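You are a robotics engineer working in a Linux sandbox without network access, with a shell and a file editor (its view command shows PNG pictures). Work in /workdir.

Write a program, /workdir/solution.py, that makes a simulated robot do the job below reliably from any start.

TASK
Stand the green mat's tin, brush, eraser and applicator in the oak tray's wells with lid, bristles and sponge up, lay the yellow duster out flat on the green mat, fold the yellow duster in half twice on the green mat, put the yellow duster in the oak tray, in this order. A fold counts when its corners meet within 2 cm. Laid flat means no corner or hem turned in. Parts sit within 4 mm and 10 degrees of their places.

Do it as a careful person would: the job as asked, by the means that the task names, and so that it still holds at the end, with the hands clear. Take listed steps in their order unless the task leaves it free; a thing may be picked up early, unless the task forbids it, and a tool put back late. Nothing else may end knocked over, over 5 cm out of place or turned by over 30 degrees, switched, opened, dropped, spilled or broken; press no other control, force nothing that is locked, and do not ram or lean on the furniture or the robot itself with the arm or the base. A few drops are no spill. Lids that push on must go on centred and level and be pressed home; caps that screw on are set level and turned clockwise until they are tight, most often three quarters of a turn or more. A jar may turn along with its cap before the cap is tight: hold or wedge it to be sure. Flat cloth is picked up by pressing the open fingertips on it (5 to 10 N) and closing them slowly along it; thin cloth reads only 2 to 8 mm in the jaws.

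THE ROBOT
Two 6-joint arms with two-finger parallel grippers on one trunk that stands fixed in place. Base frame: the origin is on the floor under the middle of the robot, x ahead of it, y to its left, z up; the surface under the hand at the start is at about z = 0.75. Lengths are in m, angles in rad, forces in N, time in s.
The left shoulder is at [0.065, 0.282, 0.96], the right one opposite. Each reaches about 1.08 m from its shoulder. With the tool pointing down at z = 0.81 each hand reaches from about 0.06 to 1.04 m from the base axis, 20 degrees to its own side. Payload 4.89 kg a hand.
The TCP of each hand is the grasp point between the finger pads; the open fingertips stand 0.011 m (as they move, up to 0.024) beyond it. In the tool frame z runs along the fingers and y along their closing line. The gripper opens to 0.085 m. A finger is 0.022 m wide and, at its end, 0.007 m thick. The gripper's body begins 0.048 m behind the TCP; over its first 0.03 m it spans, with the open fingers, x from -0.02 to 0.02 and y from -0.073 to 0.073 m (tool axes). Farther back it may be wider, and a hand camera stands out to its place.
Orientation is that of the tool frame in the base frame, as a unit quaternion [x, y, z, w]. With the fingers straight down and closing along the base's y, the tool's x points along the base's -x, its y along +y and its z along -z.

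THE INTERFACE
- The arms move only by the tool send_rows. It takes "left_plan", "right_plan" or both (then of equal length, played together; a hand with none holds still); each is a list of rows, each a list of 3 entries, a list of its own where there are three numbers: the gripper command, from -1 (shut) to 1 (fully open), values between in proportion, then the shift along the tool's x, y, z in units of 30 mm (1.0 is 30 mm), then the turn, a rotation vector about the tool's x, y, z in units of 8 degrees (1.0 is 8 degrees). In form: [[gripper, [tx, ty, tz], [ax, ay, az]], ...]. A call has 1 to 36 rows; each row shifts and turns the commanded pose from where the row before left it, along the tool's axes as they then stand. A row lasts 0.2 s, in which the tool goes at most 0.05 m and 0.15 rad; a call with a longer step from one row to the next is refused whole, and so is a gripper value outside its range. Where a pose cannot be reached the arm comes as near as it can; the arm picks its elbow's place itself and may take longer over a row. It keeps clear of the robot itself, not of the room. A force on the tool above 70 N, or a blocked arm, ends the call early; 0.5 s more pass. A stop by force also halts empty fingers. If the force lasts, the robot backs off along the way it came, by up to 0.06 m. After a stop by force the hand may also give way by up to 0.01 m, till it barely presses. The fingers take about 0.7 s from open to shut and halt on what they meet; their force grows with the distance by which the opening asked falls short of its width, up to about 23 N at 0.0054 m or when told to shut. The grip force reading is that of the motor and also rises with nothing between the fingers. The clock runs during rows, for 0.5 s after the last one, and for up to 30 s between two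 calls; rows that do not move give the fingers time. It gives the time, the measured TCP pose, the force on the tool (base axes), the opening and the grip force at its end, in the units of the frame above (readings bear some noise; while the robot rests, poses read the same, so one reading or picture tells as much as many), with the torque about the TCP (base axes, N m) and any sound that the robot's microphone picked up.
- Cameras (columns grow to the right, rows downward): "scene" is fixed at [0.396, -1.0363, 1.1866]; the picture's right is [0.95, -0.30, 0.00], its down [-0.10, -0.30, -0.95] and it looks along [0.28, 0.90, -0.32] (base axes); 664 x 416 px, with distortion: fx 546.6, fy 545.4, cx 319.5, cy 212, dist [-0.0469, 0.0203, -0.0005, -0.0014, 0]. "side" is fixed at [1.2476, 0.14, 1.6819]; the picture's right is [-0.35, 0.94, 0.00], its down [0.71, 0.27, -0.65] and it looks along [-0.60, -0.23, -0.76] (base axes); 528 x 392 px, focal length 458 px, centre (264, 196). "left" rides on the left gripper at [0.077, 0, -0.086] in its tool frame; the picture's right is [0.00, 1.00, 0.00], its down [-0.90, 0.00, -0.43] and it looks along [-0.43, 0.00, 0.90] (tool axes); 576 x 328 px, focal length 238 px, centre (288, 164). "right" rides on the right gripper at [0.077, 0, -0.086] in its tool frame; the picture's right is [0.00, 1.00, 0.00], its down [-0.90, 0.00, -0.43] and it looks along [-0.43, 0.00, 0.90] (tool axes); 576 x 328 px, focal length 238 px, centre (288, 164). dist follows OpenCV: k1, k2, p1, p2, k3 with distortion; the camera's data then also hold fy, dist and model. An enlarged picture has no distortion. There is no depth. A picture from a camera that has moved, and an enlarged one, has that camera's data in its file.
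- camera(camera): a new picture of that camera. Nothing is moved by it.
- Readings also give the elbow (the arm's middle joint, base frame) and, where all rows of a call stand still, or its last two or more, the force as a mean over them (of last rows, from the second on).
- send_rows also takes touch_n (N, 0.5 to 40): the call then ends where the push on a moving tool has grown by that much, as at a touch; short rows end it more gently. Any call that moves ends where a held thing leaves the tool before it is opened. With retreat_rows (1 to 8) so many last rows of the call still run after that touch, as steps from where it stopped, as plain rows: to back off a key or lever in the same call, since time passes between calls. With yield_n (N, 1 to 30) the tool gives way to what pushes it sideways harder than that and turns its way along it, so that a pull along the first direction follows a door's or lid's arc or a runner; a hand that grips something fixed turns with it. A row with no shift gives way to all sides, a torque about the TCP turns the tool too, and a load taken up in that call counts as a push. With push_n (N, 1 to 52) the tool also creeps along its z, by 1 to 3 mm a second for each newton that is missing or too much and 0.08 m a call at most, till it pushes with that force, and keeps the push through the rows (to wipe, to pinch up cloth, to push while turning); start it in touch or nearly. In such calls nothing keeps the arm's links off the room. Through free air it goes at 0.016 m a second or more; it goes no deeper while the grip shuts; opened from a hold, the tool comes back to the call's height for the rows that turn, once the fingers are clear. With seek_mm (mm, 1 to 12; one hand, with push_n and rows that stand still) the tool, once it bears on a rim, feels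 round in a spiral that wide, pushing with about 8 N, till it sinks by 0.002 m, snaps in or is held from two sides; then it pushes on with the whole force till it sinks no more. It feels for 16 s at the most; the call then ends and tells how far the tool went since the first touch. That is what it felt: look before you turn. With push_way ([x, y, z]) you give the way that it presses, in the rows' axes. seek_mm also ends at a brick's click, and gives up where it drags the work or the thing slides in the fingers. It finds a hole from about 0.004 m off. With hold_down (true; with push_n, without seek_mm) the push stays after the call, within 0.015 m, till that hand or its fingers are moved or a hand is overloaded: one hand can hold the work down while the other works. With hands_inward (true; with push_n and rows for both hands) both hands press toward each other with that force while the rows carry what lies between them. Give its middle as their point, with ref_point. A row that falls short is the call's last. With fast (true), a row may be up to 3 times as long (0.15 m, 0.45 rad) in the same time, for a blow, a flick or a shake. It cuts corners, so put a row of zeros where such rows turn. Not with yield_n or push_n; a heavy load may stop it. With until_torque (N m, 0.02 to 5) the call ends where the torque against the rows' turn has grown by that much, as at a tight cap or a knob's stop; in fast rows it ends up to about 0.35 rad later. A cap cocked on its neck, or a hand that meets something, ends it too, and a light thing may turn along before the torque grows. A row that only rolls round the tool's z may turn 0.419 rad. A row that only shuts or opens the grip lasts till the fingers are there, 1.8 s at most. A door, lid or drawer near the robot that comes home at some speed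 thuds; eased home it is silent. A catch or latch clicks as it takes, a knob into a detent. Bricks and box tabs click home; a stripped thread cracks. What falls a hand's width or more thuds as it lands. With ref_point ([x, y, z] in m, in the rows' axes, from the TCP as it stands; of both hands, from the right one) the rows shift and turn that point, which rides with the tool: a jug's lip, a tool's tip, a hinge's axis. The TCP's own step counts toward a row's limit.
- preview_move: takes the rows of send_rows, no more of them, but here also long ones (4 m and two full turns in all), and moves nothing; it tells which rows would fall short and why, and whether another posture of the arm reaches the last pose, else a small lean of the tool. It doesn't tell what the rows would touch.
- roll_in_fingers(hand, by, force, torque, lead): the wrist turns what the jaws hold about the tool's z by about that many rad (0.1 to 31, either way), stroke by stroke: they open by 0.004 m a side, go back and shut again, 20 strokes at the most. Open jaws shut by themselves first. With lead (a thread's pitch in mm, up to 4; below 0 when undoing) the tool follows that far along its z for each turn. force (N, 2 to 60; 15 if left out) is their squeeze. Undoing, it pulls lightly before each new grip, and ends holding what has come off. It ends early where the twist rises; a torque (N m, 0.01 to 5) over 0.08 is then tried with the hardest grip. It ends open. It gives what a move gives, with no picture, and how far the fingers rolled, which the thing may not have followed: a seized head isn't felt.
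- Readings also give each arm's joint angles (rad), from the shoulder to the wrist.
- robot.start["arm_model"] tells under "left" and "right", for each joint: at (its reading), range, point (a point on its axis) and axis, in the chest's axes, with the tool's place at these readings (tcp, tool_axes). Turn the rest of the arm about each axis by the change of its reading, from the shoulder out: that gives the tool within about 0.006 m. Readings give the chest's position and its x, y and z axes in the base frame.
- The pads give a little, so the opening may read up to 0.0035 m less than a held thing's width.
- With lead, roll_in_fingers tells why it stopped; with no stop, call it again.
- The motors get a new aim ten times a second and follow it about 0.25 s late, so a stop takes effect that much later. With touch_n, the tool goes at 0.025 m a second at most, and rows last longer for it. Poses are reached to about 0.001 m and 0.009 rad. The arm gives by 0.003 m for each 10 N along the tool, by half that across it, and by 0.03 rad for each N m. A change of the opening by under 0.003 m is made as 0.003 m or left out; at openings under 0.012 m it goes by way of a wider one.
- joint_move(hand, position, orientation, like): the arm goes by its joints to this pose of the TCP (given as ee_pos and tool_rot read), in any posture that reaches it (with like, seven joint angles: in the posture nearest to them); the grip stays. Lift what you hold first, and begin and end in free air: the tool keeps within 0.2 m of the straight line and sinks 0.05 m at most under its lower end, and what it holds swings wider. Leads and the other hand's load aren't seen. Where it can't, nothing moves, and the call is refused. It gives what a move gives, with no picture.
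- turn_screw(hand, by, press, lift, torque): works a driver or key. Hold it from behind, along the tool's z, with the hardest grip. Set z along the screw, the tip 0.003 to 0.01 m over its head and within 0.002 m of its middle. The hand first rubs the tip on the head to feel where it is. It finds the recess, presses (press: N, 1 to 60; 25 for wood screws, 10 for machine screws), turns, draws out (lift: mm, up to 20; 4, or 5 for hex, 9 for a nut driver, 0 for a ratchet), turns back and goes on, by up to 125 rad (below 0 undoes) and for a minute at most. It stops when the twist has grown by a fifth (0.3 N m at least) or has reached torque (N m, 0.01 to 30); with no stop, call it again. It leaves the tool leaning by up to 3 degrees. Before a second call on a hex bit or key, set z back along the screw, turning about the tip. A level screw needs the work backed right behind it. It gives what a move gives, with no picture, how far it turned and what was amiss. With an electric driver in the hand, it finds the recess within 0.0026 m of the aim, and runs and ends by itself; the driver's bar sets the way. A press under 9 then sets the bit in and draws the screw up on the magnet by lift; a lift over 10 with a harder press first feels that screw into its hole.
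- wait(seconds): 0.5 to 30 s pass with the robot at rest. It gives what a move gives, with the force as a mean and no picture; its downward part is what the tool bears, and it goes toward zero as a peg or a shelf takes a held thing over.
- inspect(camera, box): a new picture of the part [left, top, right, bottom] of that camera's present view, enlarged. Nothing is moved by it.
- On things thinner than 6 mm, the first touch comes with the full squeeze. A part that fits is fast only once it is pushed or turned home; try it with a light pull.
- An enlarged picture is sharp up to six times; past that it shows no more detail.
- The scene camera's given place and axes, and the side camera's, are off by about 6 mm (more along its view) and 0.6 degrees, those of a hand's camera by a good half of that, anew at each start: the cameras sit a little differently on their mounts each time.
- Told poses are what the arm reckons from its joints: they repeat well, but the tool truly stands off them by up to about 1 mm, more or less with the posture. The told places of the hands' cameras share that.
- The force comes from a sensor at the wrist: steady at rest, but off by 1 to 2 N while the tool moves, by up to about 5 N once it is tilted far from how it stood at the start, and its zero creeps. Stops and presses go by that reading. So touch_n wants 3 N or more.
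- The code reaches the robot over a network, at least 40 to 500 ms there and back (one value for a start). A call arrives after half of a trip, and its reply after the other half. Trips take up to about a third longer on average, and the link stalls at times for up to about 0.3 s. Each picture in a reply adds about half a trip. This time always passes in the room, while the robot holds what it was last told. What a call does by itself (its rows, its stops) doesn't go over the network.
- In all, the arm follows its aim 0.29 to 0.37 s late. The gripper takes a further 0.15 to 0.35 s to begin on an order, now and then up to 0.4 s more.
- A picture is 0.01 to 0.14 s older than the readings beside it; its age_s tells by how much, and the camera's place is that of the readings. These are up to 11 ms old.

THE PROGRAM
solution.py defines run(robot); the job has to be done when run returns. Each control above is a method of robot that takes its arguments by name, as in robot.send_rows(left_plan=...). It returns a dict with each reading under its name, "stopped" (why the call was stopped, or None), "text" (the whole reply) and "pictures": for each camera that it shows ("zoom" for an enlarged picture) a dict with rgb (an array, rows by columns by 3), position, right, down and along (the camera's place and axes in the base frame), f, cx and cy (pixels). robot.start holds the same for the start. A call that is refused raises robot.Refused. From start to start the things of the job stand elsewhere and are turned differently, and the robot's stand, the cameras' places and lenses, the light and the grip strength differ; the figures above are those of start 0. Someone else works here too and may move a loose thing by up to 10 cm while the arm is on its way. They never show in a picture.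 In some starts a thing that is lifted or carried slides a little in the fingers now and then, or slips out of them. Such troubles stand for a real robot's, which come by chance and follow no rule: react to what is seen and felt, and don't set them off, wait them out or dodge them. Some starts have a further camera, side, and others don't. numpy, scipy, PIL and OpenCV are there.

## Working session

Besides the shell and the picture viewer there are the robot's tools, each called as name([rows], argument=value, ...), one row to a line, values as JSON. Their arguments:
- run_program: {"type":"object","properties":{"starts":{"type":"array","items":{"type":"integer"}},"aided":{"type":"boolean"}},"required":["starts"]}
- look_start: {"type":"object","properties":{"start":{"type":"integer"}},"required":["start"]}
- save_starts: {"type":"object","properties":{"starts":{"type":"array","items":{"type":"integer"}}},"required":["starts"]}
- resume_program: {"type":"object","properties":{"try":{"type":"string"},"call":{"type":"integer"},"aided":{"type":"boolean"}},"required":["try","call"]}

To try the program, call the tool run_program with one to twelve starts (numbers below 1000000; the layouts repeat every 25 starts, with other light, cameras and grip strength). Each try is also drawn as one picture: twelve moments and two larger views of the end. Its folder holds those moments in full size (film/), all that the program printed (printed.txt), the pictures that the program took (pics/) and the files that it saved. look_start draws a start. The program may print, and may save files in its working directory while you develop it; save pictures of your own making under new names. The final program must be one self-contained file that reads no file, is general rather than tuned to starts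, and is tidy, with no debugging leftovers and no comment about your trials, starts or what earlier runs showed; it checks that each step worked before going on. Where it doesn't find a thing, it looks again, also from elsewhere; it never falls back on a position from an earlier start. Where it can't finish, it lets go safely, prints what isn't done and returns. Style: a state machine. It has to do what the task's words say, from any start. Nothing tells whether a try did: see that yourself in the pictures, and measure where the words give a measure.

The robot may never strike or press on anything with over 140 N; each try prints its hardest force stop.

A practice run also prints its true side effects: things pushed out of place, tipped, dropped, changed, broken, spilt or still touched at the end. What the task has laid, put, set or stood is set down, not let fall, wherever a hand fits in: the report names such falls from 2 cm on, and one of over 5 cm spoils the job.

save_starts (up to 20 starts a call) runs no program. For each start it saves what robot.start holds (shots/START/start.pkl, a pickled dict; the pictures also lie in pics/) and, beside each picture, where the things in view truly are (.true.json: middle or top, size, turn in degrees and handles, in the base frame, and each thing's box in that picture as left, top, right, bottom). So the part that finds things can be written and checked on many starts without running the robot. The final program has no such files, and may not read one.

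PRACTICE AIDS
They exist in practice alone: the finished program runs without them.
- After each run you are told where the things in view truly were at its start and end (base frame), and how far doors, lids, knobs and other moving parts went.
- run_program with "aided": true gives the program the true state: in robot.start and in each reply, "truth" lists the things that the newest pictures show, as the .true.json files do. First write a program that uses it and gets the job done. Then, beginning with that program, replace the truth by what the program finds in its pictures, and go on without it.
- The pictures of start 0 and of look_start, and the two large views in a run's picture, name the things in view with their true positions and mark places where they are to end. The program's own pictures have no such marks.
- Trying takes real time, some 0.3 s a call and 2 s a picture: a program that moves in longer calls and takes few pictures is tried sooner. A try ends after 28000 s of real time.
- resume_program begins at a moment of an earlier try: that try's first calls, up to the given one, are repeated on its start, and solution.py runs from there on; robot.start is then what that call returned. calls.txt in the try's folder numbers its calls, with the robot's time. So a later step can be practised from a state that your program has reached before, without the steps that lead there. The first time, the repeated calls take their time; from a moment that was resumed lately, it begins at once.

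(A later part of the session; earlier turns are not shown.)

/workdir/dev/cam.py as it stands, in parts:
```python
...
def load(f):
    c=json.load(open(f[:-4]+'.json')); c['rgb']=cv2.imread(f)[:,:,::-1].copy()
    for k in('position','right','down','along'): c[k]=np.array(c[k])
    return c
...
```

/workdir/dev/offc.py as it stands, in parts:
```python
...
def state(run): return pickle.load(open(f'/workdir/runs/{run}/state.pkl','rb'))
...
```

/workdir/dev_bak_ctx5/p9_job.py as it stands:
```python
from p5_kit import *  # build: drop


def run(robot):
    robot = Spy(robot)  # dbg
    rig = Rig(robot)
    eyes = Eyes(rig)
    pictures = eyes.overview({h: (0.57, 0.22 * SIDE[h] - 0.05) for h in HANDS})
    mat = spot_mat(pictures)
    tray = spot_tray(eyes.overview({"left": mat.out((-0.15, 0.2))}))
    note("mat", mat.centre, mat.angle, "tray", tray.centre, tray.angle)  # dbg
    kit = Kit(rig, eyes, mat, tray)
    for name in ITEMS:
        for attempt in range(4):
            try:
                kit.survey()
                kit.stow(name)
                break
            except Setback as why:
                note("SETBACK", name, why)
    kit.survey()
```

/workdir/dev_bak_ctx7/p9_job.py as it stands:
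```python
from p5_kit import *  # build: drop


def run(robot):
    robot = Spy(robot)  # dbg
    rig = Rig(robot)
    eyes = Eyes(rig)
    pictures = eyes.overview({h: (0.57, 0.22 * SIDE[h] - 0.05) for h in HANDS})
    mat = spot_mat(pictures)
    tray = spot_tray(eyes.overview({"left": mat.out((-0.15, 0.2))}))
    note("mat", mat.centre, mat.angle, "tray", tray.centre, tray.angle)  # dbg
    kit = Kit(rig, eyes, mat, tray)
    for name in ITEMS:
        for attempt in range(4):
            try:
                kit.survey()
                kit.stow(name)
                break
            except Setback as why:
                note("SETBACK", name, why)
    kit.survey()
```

View /tmp/m.png

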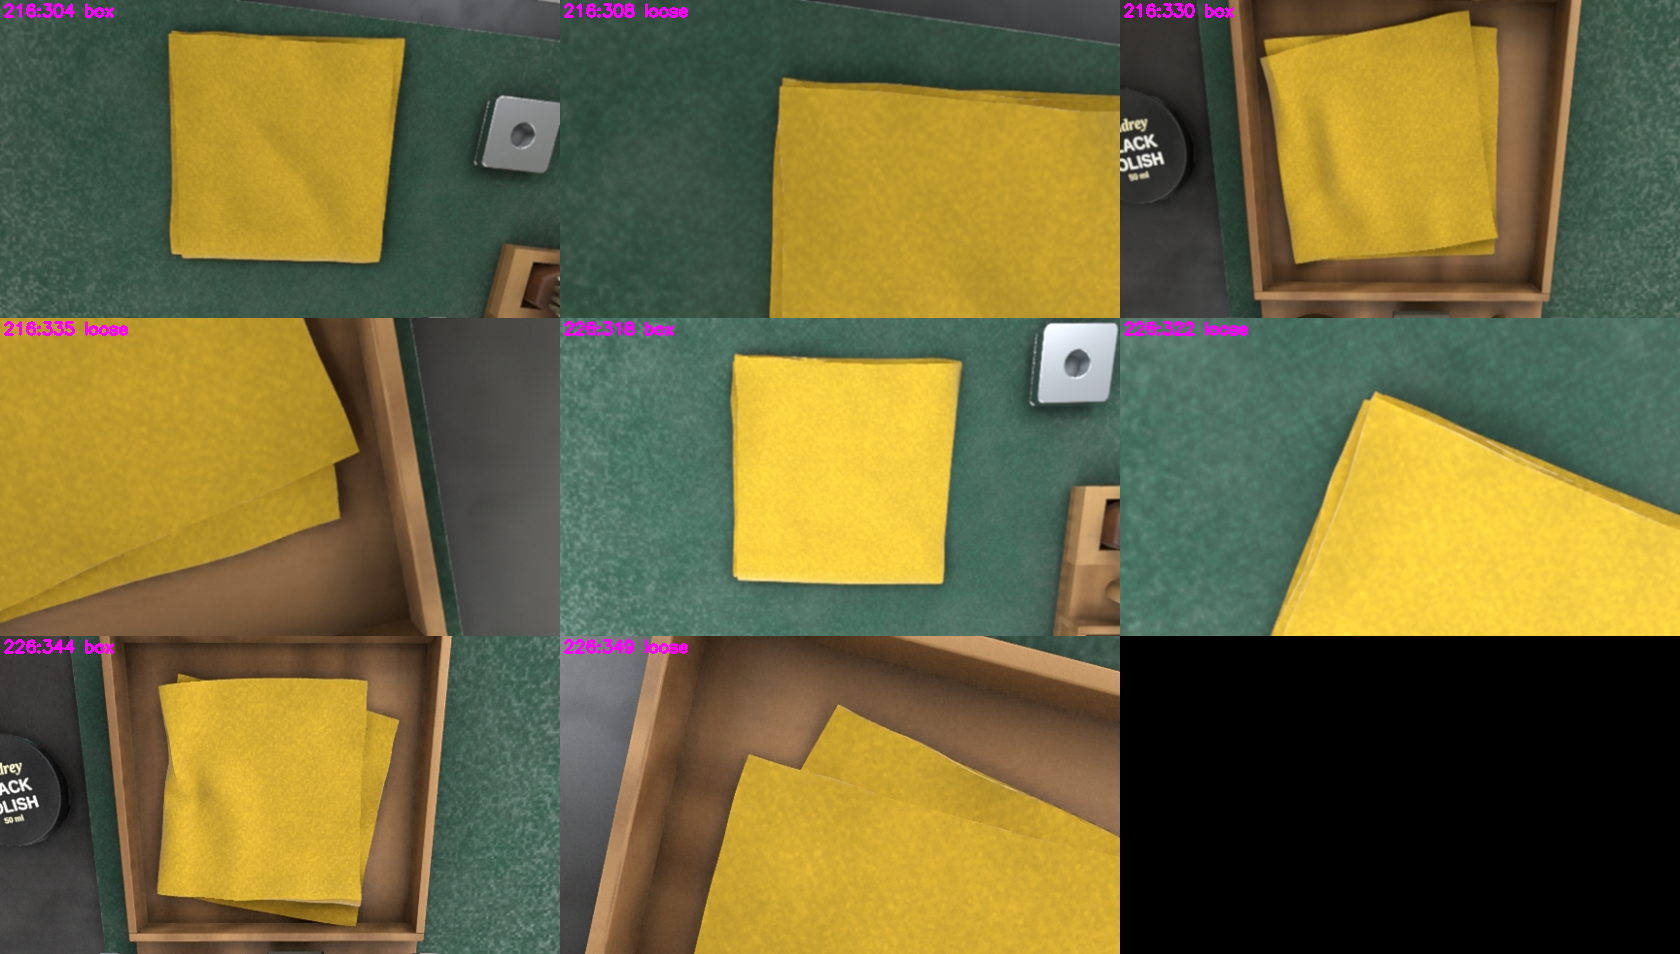

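```bash
cd /workdir/dev; ./py pb.py 4 440 091_start219:box:300-480 091_start220:box:425-490 091_start222:box:295-335 091_start107:box:400-500
```

```text
(no output)
```

View /tmp/m.png

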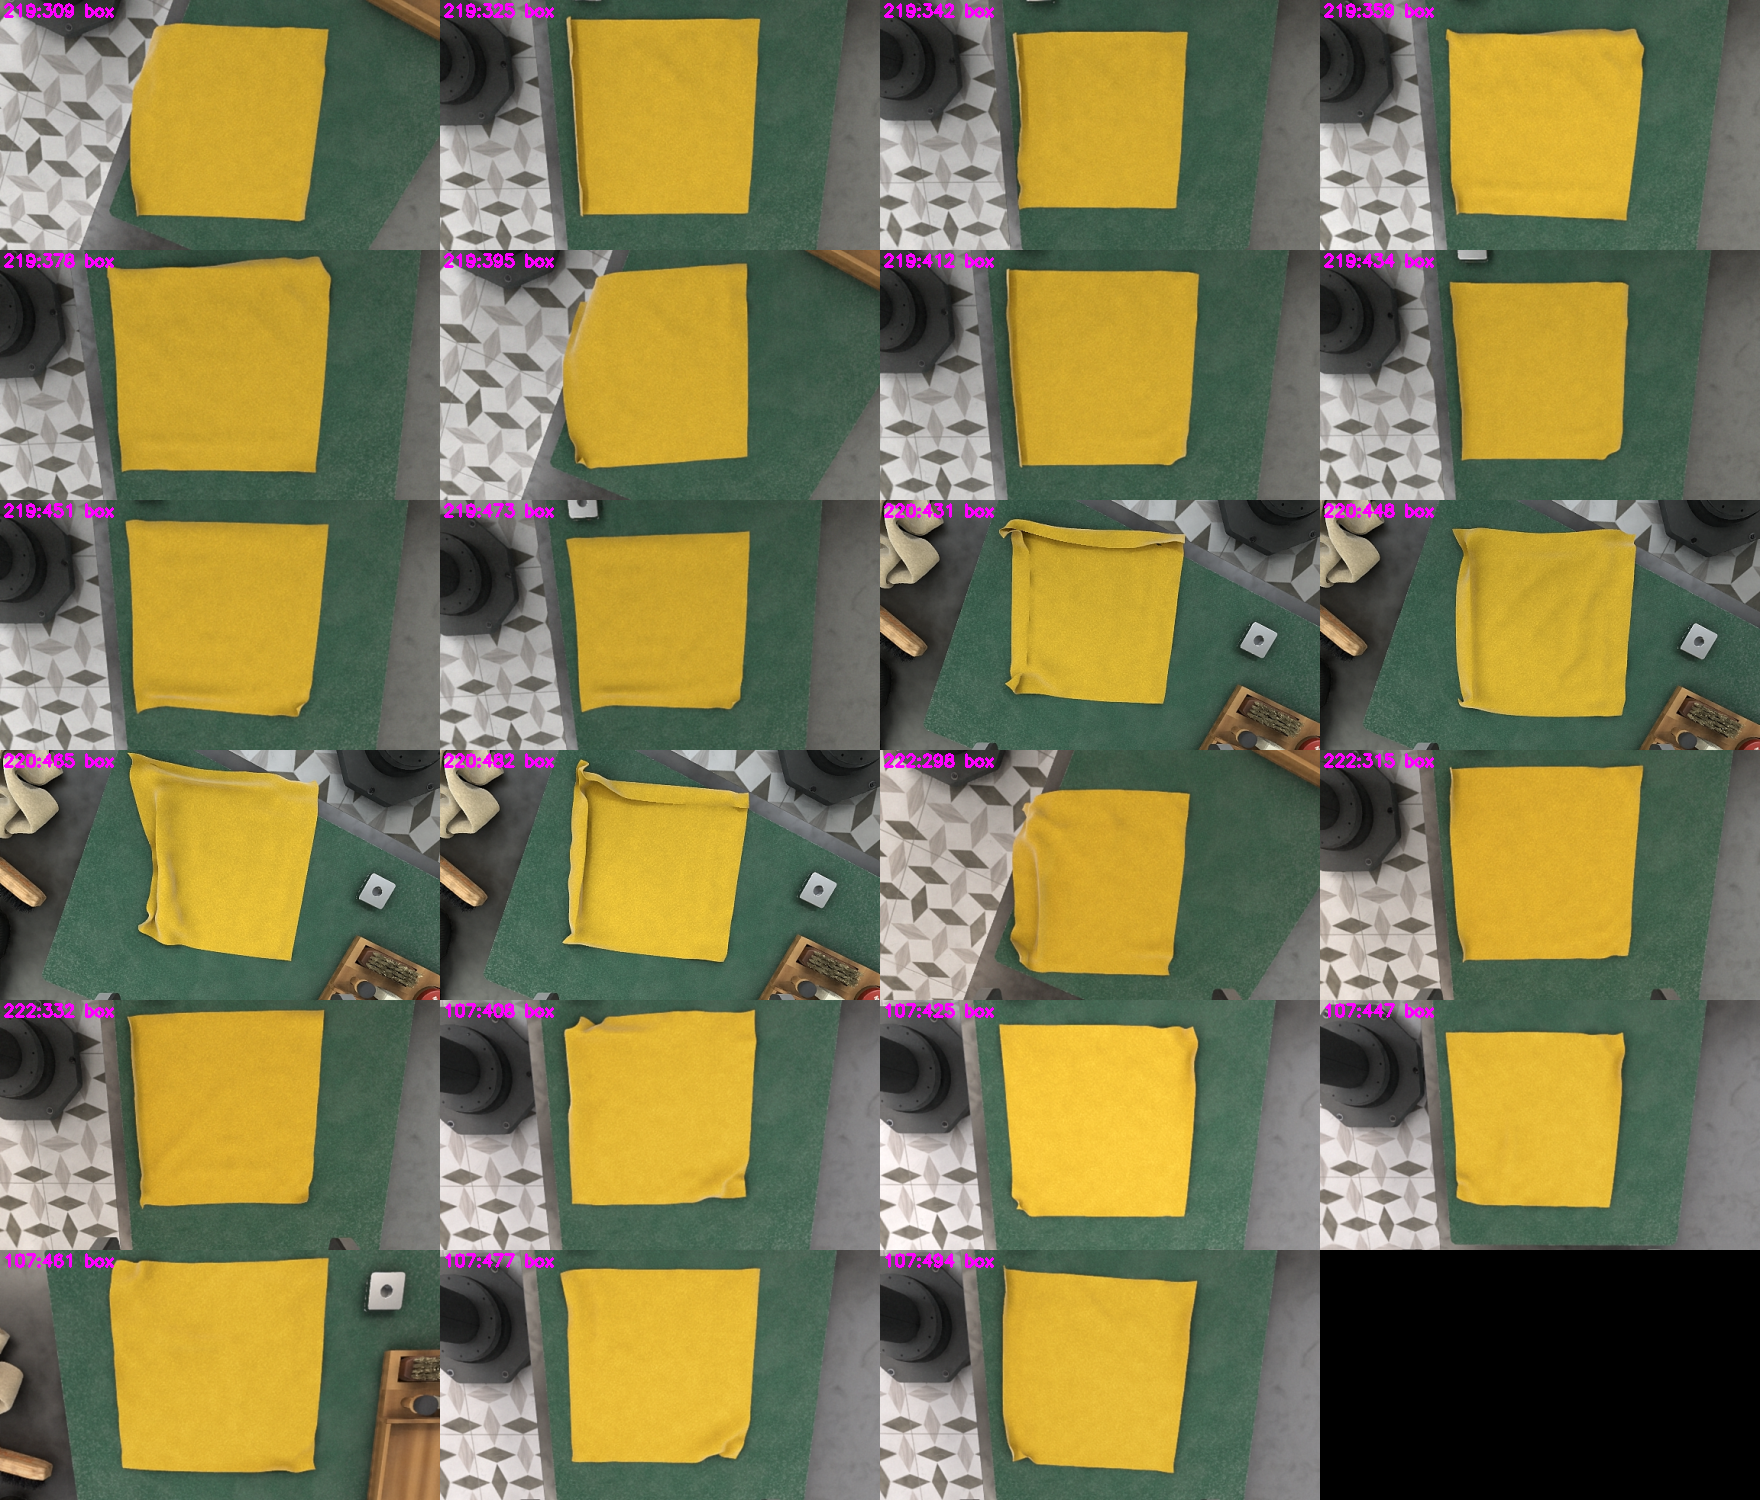

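```bash
cd /workdir/runs; cat > /tmp/t1.py <<'E'
import glob,re,json,numpy as np
for f in sorted(glob.glob('/workdir/runs/0[789]*_start*/notes.txt')):
    st=None;prev=None;pl=None
    for l in open(f):
        w=l.split()
        if w[2]=='STATE':
            st=w[3]
            if st!='check_tray': prev=None
        if st=='check_tray' and w[2]=='loose': lo=' '.join(w[3:])
        if st=='check_tray' and w[2]=='TRUTH' and w[3]=='loose':
            C=np.array([list(map(int,x.split())) for x in re.findall(r'\[(-?\d+ -?\d+ -?\d+)\]',l)])
            if prev is not None:
                o=np.argsort(prev[:,2]); print(f.split('/')[-2],w[0],'z',prev[o,2],'d',(C-prev)[o,:2].tolist(),'|',pl,'->',lo)
            prev=C;pl=lo
E
python3 /tmp/t1.py | cut -c1-230; grep -n "def check_tray" -A22 /workdir/dev_bak_090/p9_job.py
```

```text
084_start101 573 z [767 768 773 785] d [[11, -9], [11, -9], [11, -8], [11, -9]] | [0 0] 3.49 [148.6 151.8] 5.235 -> [0 0] 3.876 [148.2 152.1] 5.815
084_start114 577 z [766 767 767 778] d [[1, -15], [1, -15], [1, -15], [1, -14]] | [0 0] 3.234 [148.2 150.6] 4.851 -> [2.175 0] 2.917 [147.1 151.2] 4.375
086_start115 358 z [765 766 767 782] d [[-6, -3], [-7, -3], [-6, -2], [-2, -2]] | [0 0] 4.13 [146.6 152.4] 6.195 -> [0 0] 3.469 [148.3 152.1] 5.203
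086_start115 373 z [765 766 768 769] d [[-6, -2], [-6, -2], [-6, -2], [-6, -2]] | [0 0] 3.469 [148.3 152.1] 5.203 -> [0 0] 3.227 [148.2 151.8] 4.841
086_start119 375 z [765 766 777 778] d [[-8, -4], [-7, -4], [-4, -3], [-4, -2]] | [0 0] 6.4 [146.0 150.9] 9.6 -> [0 0] 4.491 [147.7 151.3] 6.736
086_start119 390 z [766 767 770 771] d [[-1, -1], [-2, -1], [-1, -1], [-2, -1]] | [0 0] 4.491 [147.7 151.3] 6.736 -> [0 0] 4.965 [147.7 151.3] 7.448
086_start128 337 z [765 766 767 778] d [[-4, -2], [-4, -3], [-4, -2], [-3, -2]] | [0 0] 4.645 [147.2 149.7] 6.968 -> [0 0] 3.768 [148.9 150.3] 5.652
086_start128 352 z [765 766 767 773] d [[-2, -1], [-2, -1], [-1, -1], [-2, -1]] | [0 0] 3.768 [148.9 150.3] 5.652 -> [0 0] 3.666 [149.9 150.5] 5.499
091_start115 531 z [767 778 780 782] d [[-22, -16], [-19, -17], [-18, -17], [-18, -17]] | [0 0] 5.768 [146.2 148.5] 8.652 -> [0 0] 5.015 [147.9 150.3] 7.522
091_start226 366 z [766 766 767 774] d [[14, 1], [13, 1], [11, 2], [14, 1]] | [0 0] 20.83 [149.4 158.9] 31.25 -> [24.38 0] 21.58 [149.7 158.3] 32.37
186:    def check_tray(self):
187-        """Checks that the duster lies in the compartment, still folded."""
188-        duster = self.duster
189-        self.stack = duster.see_stack(self.kit.tray.angle + math.pi / 2)
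190-        if self.stack.spread <= MEET and not duster.clear_of_walls() and self.touches < 2:
191-            self.touches += 1
192-            duster.slide_to_middle(self.stack)
193-            return self.check_tray
194-        if self.stack.spread > MEET or apart(self.stack.frame.centre, self.kit.tray.out(COMPARTMENT)) > 0.03:
195-            duster.loose = self.stack.corner
196-            raise Setback("the duster did not arrive folded in the tray")
197-        if LOOP(self): duster.loose = self.stack.corner; return self.spread  # dbg
198-        print(f"The duster lies in the tray, its corners within {self.stack.spread:.3f} m.")
199-        self.done[3] = True
200-        return self.check_kit
201-
202-
203-def run(robot):
204-    robot = Spy(robot)  # dbg
205-    Job(robot).run()
```

```bash
cd /workdir/dev; for r in 086 087 088 089; do python3 /tmp/s2.py $r; done 2>&1 | cut -c1-200; cat /tmp/s2.py
```

```text
086 108 right -1.571 0.04615 gap 0.0027 short [0 3.875] | before 3,0 1,3 8,-2 | pinched 0,0 -4,2 14,-2 | in 2,1 -1,1 3,0 | at [ 563. -362.]
086 109 right -1.571 0.04615 gap 0.0044 short [5.4 6.575] | before 3,-10 5,-11 22,-18 | pinched -6,-11 -5,-13 22,-18 | in -2,-12 -2,-17 2,-7 | at [ 544. -321.]
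086 109 right -1.571 0.04615 gap 0.0032 short [5.975 0] | before 5,2 6,1 10,-1 | pinched 0,1 -3,1 11,0 | in 2,2 1,1 3,2 | at [ 572. -346.]
086 110 left -1.571 0.6442 gap 0.0016 short [6.875 0] | before 2,3 7,2 7,4 | pinched 0,2 3,1 18,2 | in 3,2 21,-12 17,2 | at [ 658. -223.]
086 111 right -1.571 0.04615 gap 0.0027 short [7.55 0] | before 2,0 7,0 1,2 | pinched -8,-2 -5,-2 5,1 | in -1,0 -1,-1 1,0 | at [ 566. -345.]
086 113 right -1.571 0 gap 0.0028 short [7.25 0] | before 8,-1 6,2 13,2 | pinched 7,0 3,2 17,2 | in 5,-1 3,0 13,1 | at [ 520. -308.]
086 115 right 1.571 0.5385 gap 0.0051 short [7.25 0] | before -4,-1 -2,-4 0,3 | pinched -6,-2 -4,-4 2,4 | in -4,-1 -5,-1 0,3 | at [ 668. -266.]
086 117 left -1.571 0.6896 gap 0.0028 short [6.625 0] | before 2,0 7,-5 8,5 | pinched 2,-1 8,-7 12,4 | in 8,-5 26,-25 4,3 | at [ 666. -224.]
086 119 right 1.571 0.5385 gap 0.0029 short [8.45 0] | before -7,0 0,0 -3,3 | pinched -13,-1 -7,-2 5,1 | in -4,0 -2,1 1,0 | at [ 683. -270.]
086 128 right 1.571 0.5385 gap 0.0032 short [6.9 5.425] | before 1,1 2,1 2,0 | pinched 0,1 0,1 8,-2 | in -1,0 -4,0 1,0 | at [ 670. -271.]
086 148 right -1.571 0 gap 0.0032 short [5.4 9.275] | before -11,9 -6,14 -5,21 | pinched -18,4 -18,10 -3,21 | in -2,6 0,11 -2,16 | at [ 576. -420.]
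import glob,json,sys,numpy as np,math,re
def arr(l): return np.array(json.loads(l[l.index('[['):l.index(']]')+2].replace(' ',',')),float)
for pat in sys.argv[1:]:
 for f in sorted(glob.glob('/workdir/runs/%s*/notes.txt'%pat)):
    T={}; last=None
    for l in open(f):
        w=l.split()
        if w[2]=='box': ang=math.radians(float(w[5]))
        if w[2]=='loose': short=l[l.index('['):l.index(']')+1]
        if w[2]=='TRUTH' and w[3]=='strip': S=arr(l); o=np.argsort(S[:,0]); near=sorted(o[:2],key=lambda i:-S[i,2]); far=[next(j for j in o[2:] if (j-i)%4 in(1,3)) for i in near]; order=[near[1],near[0],far[0],far[1]]
        if w[2]=='TRUTH' and w[3]=='loose': last=arr(l)
        if w[2]=='fold' and w[3]=='pinched': T={'before':(last,ang),'gap':w[5],'short':short}
        if w[2]=='sled': T['sled']=' '.join(w[3:6])
        if w[2]=='TRUTH' and w[3]=='pinched' and T: T['pin']=(arr(l),ang)
        if w[2]=='TRUTH' and w[3]=='in' and T:
            T['in']=(arr(l),math.pi/2)
            def rel(k):
                C,a=T[k]; C=C[order][:,:2]; C=C-C[3]; R=np.array([[math.cos(a),math.sin(a)],[-math.sin(a),math.cos(a)]]); return ' '.join('%d,%d'%tuple(np.round(R@c)) for c in C[:3])
            print(f.split('/')[-2][:3],f.split('/')[-2][9:],T['sled'],'gap',T['gap'],'short',T['short'],'| before',rel('before'),'| pinched',rel('pin'),'| in',rel('in'),'| at',T['before'][0][0,:2]); T={}
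```

```bash
cd /workdir/runs; sed -n '327,341p' 091_start219/log.txt | sed -E 's/(left|right)_finger_force=[^ ]* //g' | cut -c1-400; ls 091_start219; cat 091_start219/printed.txt | tail -20; cd /workdir/dev;  ./py pb.py 3 560 091_start219:@box:300-380 091_start222:@box:310-335
```

```text
327 send_rows {'right_plan': 1} real=1.1 stopped=None time=647.3 left_ee_pos=[0.417, 0.4195, 1.0741] left_wrist_force=[-0.4, 0.6, 0.1] left_mean force=[-0.36, 0.66, 0.14] left_finger_gap=0.0199 right_ee_pos=[0.7945, -0.3016, 1.1474] right_wrist_force=[-0.4, 0.6, -0.4] right_mean force=[-0.54, 0.59, -0.44] right_finger_gap=0.085 right_finger_force=0.0
328 send_rows {'right_plan': 21} real=6.0 stopped=None time=652.3 left_ee_pos=[0.4169, 0.4195, 1.0741] left_wrist_force=[0.0, 0.5, -0.2] left_finger_gap=0.0199 right_ee_pos=[0.6863, -0.3574, 0.8061] right_wrist_force=[0.0, 0.4, 0.2] right_finger_gap=0.0 right_finger_force=29.3
329 send_rows {'right_plan': 7} real=6.7 stopped=None time=654.5 left_ee_pos=[0.4169, 0.4196, 1.0741] left_wrist_force=[-0.2, 0.8, -0.3] left_finger_gap=0.0199 right_ee_pos=[0.6667, -0.3784, 0.7837] right_wrist_force=[1.7, 2.2, 3.1] right_finger_gap=0.0 right_finger_force=30.0
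330 send_rows {'right_plan': 4, 'push_n': 3} real=9.0 stopped=None time=656.1 left_ee_pos=[0.417, 0.4196, 1.0741] left_wrist_force=[-0.1, 0.8, -0.5] left_mean force=[-0.21, 0.8, -0.47] left_finger_gap=0.0199 right_ee_pos=[0.6662, -0.3785, 0.7837] right_wrist_force=[2.0, 1.7, 2.7] right_mean force=[1.87, 2.2, 3.08] right_finger_gap=0.0 right_finger_force=29.7
331 send_rows {'right_plan': 6} real=8.4 stopped=None time=658.2 left_ee_pos=[0.417, 0.4195, 1.0741] left_wrist_force=[-0.4, 0.9, -0.4] left_mean force=[-0.24, 0.73, -0.4] left_finger_gap=0.0199 right_ee_pos=[0.6659, -0.3785, 0.8229] right_wrist_force=[0.0, -0.1, -0.1] right_mean force=[-0.24, 0.08, 0.02] right_finger_gap=0.0 right_finger_force=29.7
332 send_rows {'right_plan': 2} real=4.2 stopped=None time=659.4 left_ee_pos=[0.417, 0.4194, 1.0741] left_wrist_force=[-0.8, 0.9, -0.5] left_finger_gap=0.0199 right_ee_pos=[0.6659, -0.3784, 0.8995] right_wrist_force=[0.3, -0.1, -0.5] right_finger_gap=0.0 right_finger_force=30.1
333 send_rows {'right_plan': 15} real=7.9 stopped=None time=663.2 left_ee_pos=[0.4169, 0.4195, 1.0741] left_wrist_force=[-0.7, 0.2, 0.2] left_finger_gap=0.0199 right_ee_pos=[0.689, -0.1154, 0.81] right_wrist_force=[0.1, 0.4, 0.4] right_finger_gap=0.0 right_finger_force=30.0
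334 send_rows {'right_plan': 7} real=4.2 stopped=None time=665.4 left_ee_pos=[0.4169, 0.4195, 1.0741] left_wrist_force=[-0.5, 0.4, 0.2] left_finger_gap=0.0199 right_ee_pos=[0.6691, -0.093, 0.786] right_wrist_force=[-0.7, -0.2, 0.3] right_finger_gap=0.0 right_finger_force=29.9
335 send_rows {'right_plan': 4, 'push_n': 3} real=3.3 stopped=None time=667.0 left_ee_pos=[0.4169, 0.4195, 1.0741] left_wrist_force=[-0.7, 0.4, 0.0] left_mean force=[-0.63, 0.33, 0.21] left_finger_gap=0.0199 right_ee_pos=[0.669, -0.0927, 0.7826] right_wrist_force=[-0.6, -0.3, 1.7] right_mean force=[-0.64, -0.21, 0.71] right_finger_gap=0.0 right_finger_force=26.9
336 send_rows {'right_plan': 6} real=4.7 stopped=None time=669.0 left_ee_pos=[0.417, 0.4195, 1.0741] left_wrist_force=[-0.7, 0.4, 0.1] left_mean force=[-0.7, 0.34, 0.21] left_finger_gap=0.0199 right_ee_pos=[0.6688, -0.0929, 0.8219] right_wrist_force=[-0.2, 0.1, 0.3] right_mean force=[-0.37, 0.06, 0.2] right_finger_gap=0.0 right_finger_force=30.0
337 send_rows {'right_plan': 2} real=2.3 stopped=None time=670.2 left_ee_pos=[0.4171, 0.4195, 1.0741] left_wrist_force=[-0.2, 0.4, -0.4] left_finger_gap=0.0199 right_ee_pos=[0.6683, -0.0929, 0.899] right_wrist_force=[-0.4, -0.3, -0.7] right_finger_gap=0.0 right_finger_force=29.2
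338 send_rows {'right_plan': 10} real=4.3 stopped=None time=673.0 left_ee_pos=[0.4169, 0.4197, 1.0741] left_wrist_force=[-1.1, 0.3, 0.1] left_mean force=[-0.9, 0.41, -0.01] left_finger_gap=0.0199 right_ee_pos=[0.8015, -0.296, 1.1044] right_wrist_force=[-0.7, 0.7, 0.0] right_mean force=[-0.73, 0.49, 0.54] right_finger_gap=0.085 right_finger_force=0.2
339 inspect {'camera': 'right', 'box': [112, 4, 463, 203]} real=0.8 stopped=None 1.64 times; it has an f, cx and cy of its own=
340 send_rows {'right_plan': 1} real=1.1 stopped=None time=674.3 left_ee_pos=[0.4169, 0.4198, 1.0741] left_wrist_force=[-0.9, 0.4, 0.0] left_mean force=[-0.94, 0.38, -0.02] left_finger_gap=0.0199 right_ee_pos=[0.8015, -0.2959, 1.1044] right_wrist_force=[-0.7, 0.3, 0.0] right_mean force=[-0.69, 0.5, 0.09] right_finger_gap=0.085 right_finger_force=0.1
341 send_rows {'right_plan': 5} real=3.0 stopped=None time=676.1 left_ee_pos=[0.4169, 0.4197, 1.0741] left_wrist_force=[-0.9, 0.8, 0.1] left_mean force=[-0.74, 0.55, 0.05] left_finger_gap=0.0199 right_ee_pos=[0.7841, -0.312, 1.196] right_wrist_force=[-0.6, 0.5, -0.4] right_mean force=[-1.08, 0.13, 0.12] right_finger_gap=0.085 right_finger_force=0.1
calls.txt
film
film.png
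log.txt
notes.txt
pics
printed.txt
solution.py
state.pkl
stow: it has been moved
stow: the eraser had to be stood level on the mat first
Not done: the duster laid flat
Not done: the duster folded twice
Not done: the duster in the tray
```

View /tmp/m.png

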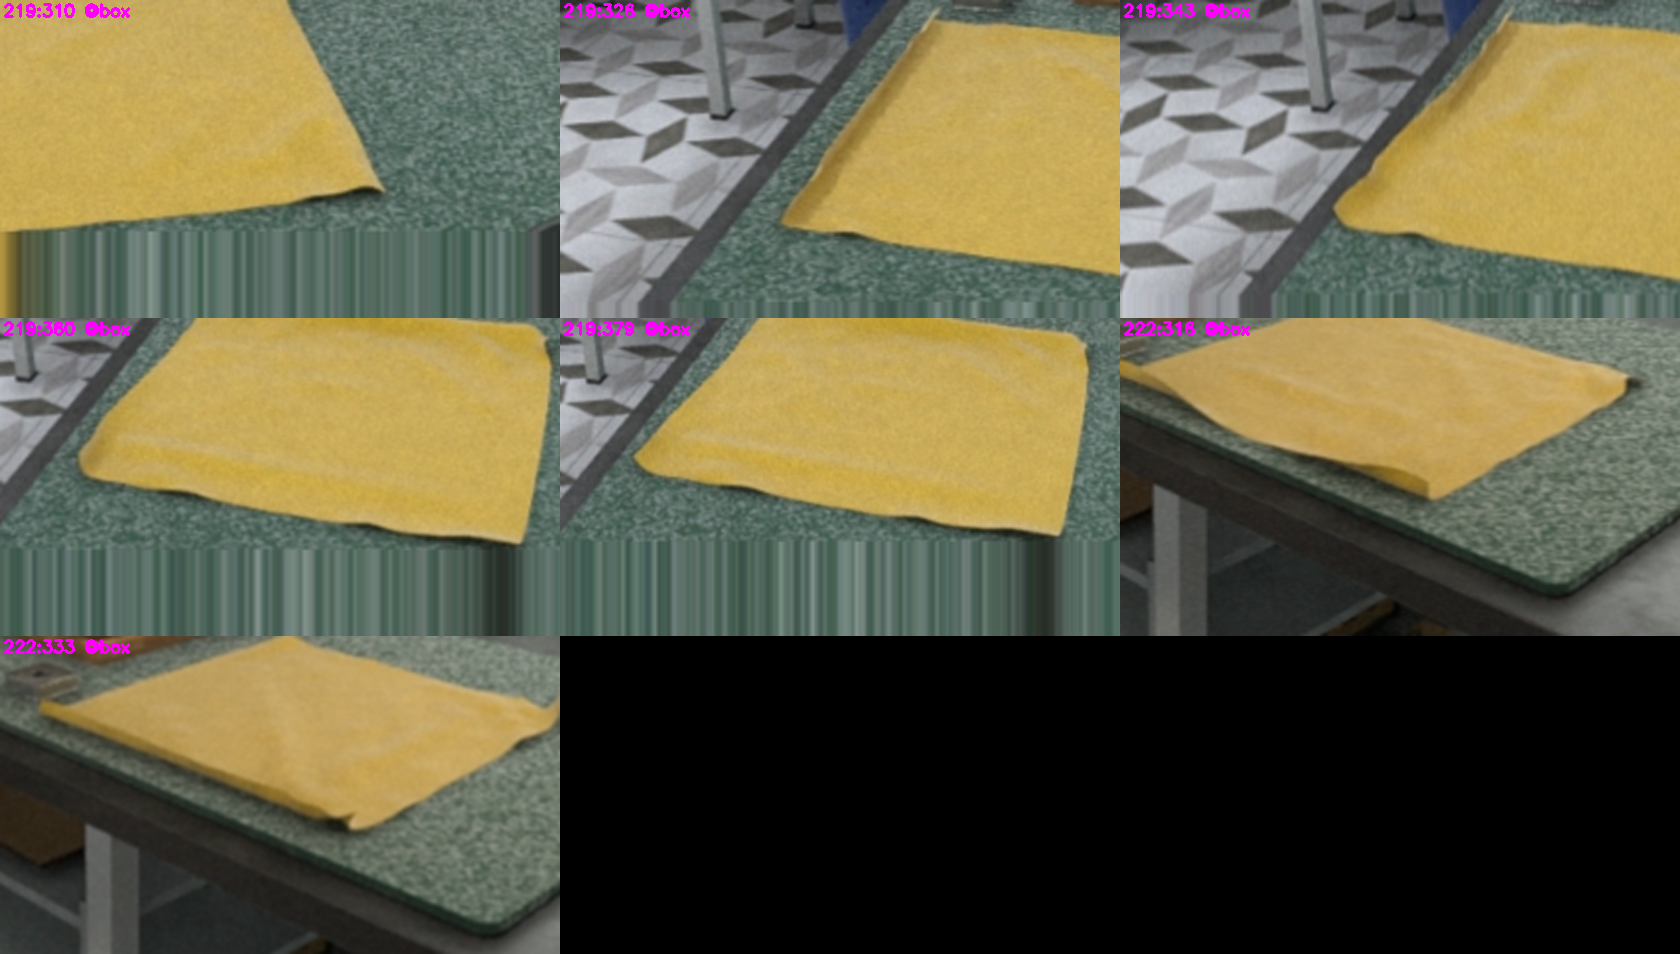

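```bash
cd /workdir/dev; grep -n "def level" -A12 p5_kit.py; grep -n -E "^MAT|^TRAY|MAT_Z *=|TABLE_Z|FLOOR_Z *=|^COMPART" p*.py; grep -n "def beyond" -A8 p3_shapes.py; grep -n "def spot_mat" -A32 p*.py; grep -E " mat " /workdir/runs/091_start219/notes.txt | head -3; ./py - <<'E'
import pickle,glob
for f in sorted(glob.glob('/workdir/runs/091*/state.pkl')):
    s=pickle.load(open(f,'rb')); print(f.split('/')[-2],s[3],s[4])
E
```

```text
35:    def level(self, xy):
36-        """The height of the table, the mat or the tray at this place."""
37-        local = self.tray.into(xy)
38-        if TRAY.beyond(local) < 0:
39-            return BLOCK_Z if local[0] < BLOCK_END else FLOOR_Z
40-        return MAT_Z if MAT.beyond(self.mat.into(xy)) < 0.003 else TABLE_Z
41-
42-    def wells_middle(self):
43-        return at(self.tray.out((-0.09, 0.0)), BLOCK_Z)
44-
45-    def survey(self, shift):
46-        """Looks over the mat's near side and notes where the tray and the loose items seem to be."""
47-        middle = self.mat.out((-0.13, 0.18)) + shift
p3_shapes.py:6:TABLE_Z, MAT_Z = 0.750, 0.759
p3_shapes.py:9:COMPARTMENT, COMPARTMENT_SIZE = np.array([0.046, 0.0]), np.array([0.19, 0.184])
p3_shapes.py:71:MAT = Shape((0.44, 0.70), MAT_Z, "green")
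p3_shapes.py:72:TRAY = Shape((0.292, 0.206), BLOCK_Z + 0.006, "wood", (1, 0, 0))
p5_kit.py:40:        return MAT_Z if MAT.beyond(self.mat.into(xy)) < 0.003 else TABLE_Z
p5_kit.py:183:            self.lower(self.grip, TABLE_Z)
p8_duster.py:21:TRAY_LAY = ((-0.23, 0.779), (-0.135, 0.807), (-0.06, 0.807), (0.0, 0.802), (0.05, 0.785), (0.06, 0.776))
33:    def beyond(self, local):
34-        """How far points of the shape's own frame lie outside it."""
35-        if self.round:
36-            return np.linalg.norm(local, axis=-1) - self.size[0] / 2
37-        over = np.abs(local) - self.size / 2
38-        return np.linalg.norm(np.maximum(over, 0), axis=-1) + np.minimum(over.max(-1), 0)
39-
40-    def matches(self, chart, ring, step=6, foot=(0.0, 0.0)):
41-        """Scores and frames, best first, where the shape covers its colour and has none round it.
p3_shapes.py:181:def spot_mat(pictures):
p3_shapes.py-182-    """The mat's frame in wide pictures, with x along its short side and away from the robot, or None."""
p3_shapes.py-183-    chart = Chart(pictures, (0.8, -0.15), np.array([0.44, 0.72]), MAT.z, 0.002)
p3_shapes.py-184-    for blob in chart.blobs(chart.green, trim=0.004)[:1]:
p3_shapes.py-185-        if apart((blob.width, blob.length), MAT.size) < 0.04:
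p3_shapes.py-186-            return Frame(blob.frame.centre, wrap(blob.frame.angle + math.pi / 2, math.pi))
p3_shapes.py-187-    return None
7 t=7 mat [0.856 -0.148] -0.003145 tray [0.9185 0.07484] 0.00736
106 t=190 SETBACK the eraser had to be stood level on the mat first
091_start105 (array([ 0.7 , -0.14]), 0.0) (array([0.76246864, 0.07519374]), 0.0022770606855349613)
091_start107 (array([ 0.75 , -0.091]), 0.0) (array([0.81257104, 0.12425581]), 0.000936488653235256)
091_start108 (array([ 0.75 , -0.241]), 0.0) (array([ 0.80670698, -0.02607548]), -0.017509689116189622)
091_start112 (array([ 0.799, -0.141]), 0.0) (array([0.86159528, 0.07586606]), -0.0006261499849909539)
091_start115 (array([ 0.849, -0.139]), 0.0) (array([0.9125674 , 0.07535163]), -0.002143932055377898)
091_start118 (array([ 0.79899997, -0.18900015]), 0.0) (array([0.86133236, 0.02428304]), -0.001391747442339679)
091_start216 (array([ 0.748, -0.238]), 0.0) (array([ 0.81159084, -0.0273424 ]), -0.001641755763667119)
091_start219 (array([ 0.849, -0.141]), 0.0) (array([0.91198713, 0.0751847 ]), -0.0009925325553811026)
091_start220 (array([ 0.798, -0.24 ]), 0.0) (array([ 0.86185696, -0.02409831]), 3.31013501037845e-05)
091_start222 (array([ 0.849, -0.141]), 0.0) (array([0.91136566, 0.07499327]), -0.001340692841397793)
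091_start226 (array([ 0.849, -0.089]), 0.0) (array([0.91147597, 0.12509392]), -0.0008585365938184527)
091_start227 (array([ 0.84899993, -0.09200006]), -4.3348840073065276e-08) (array([0.91180615, 0.12570441]), -0.00018964031652785837)
```

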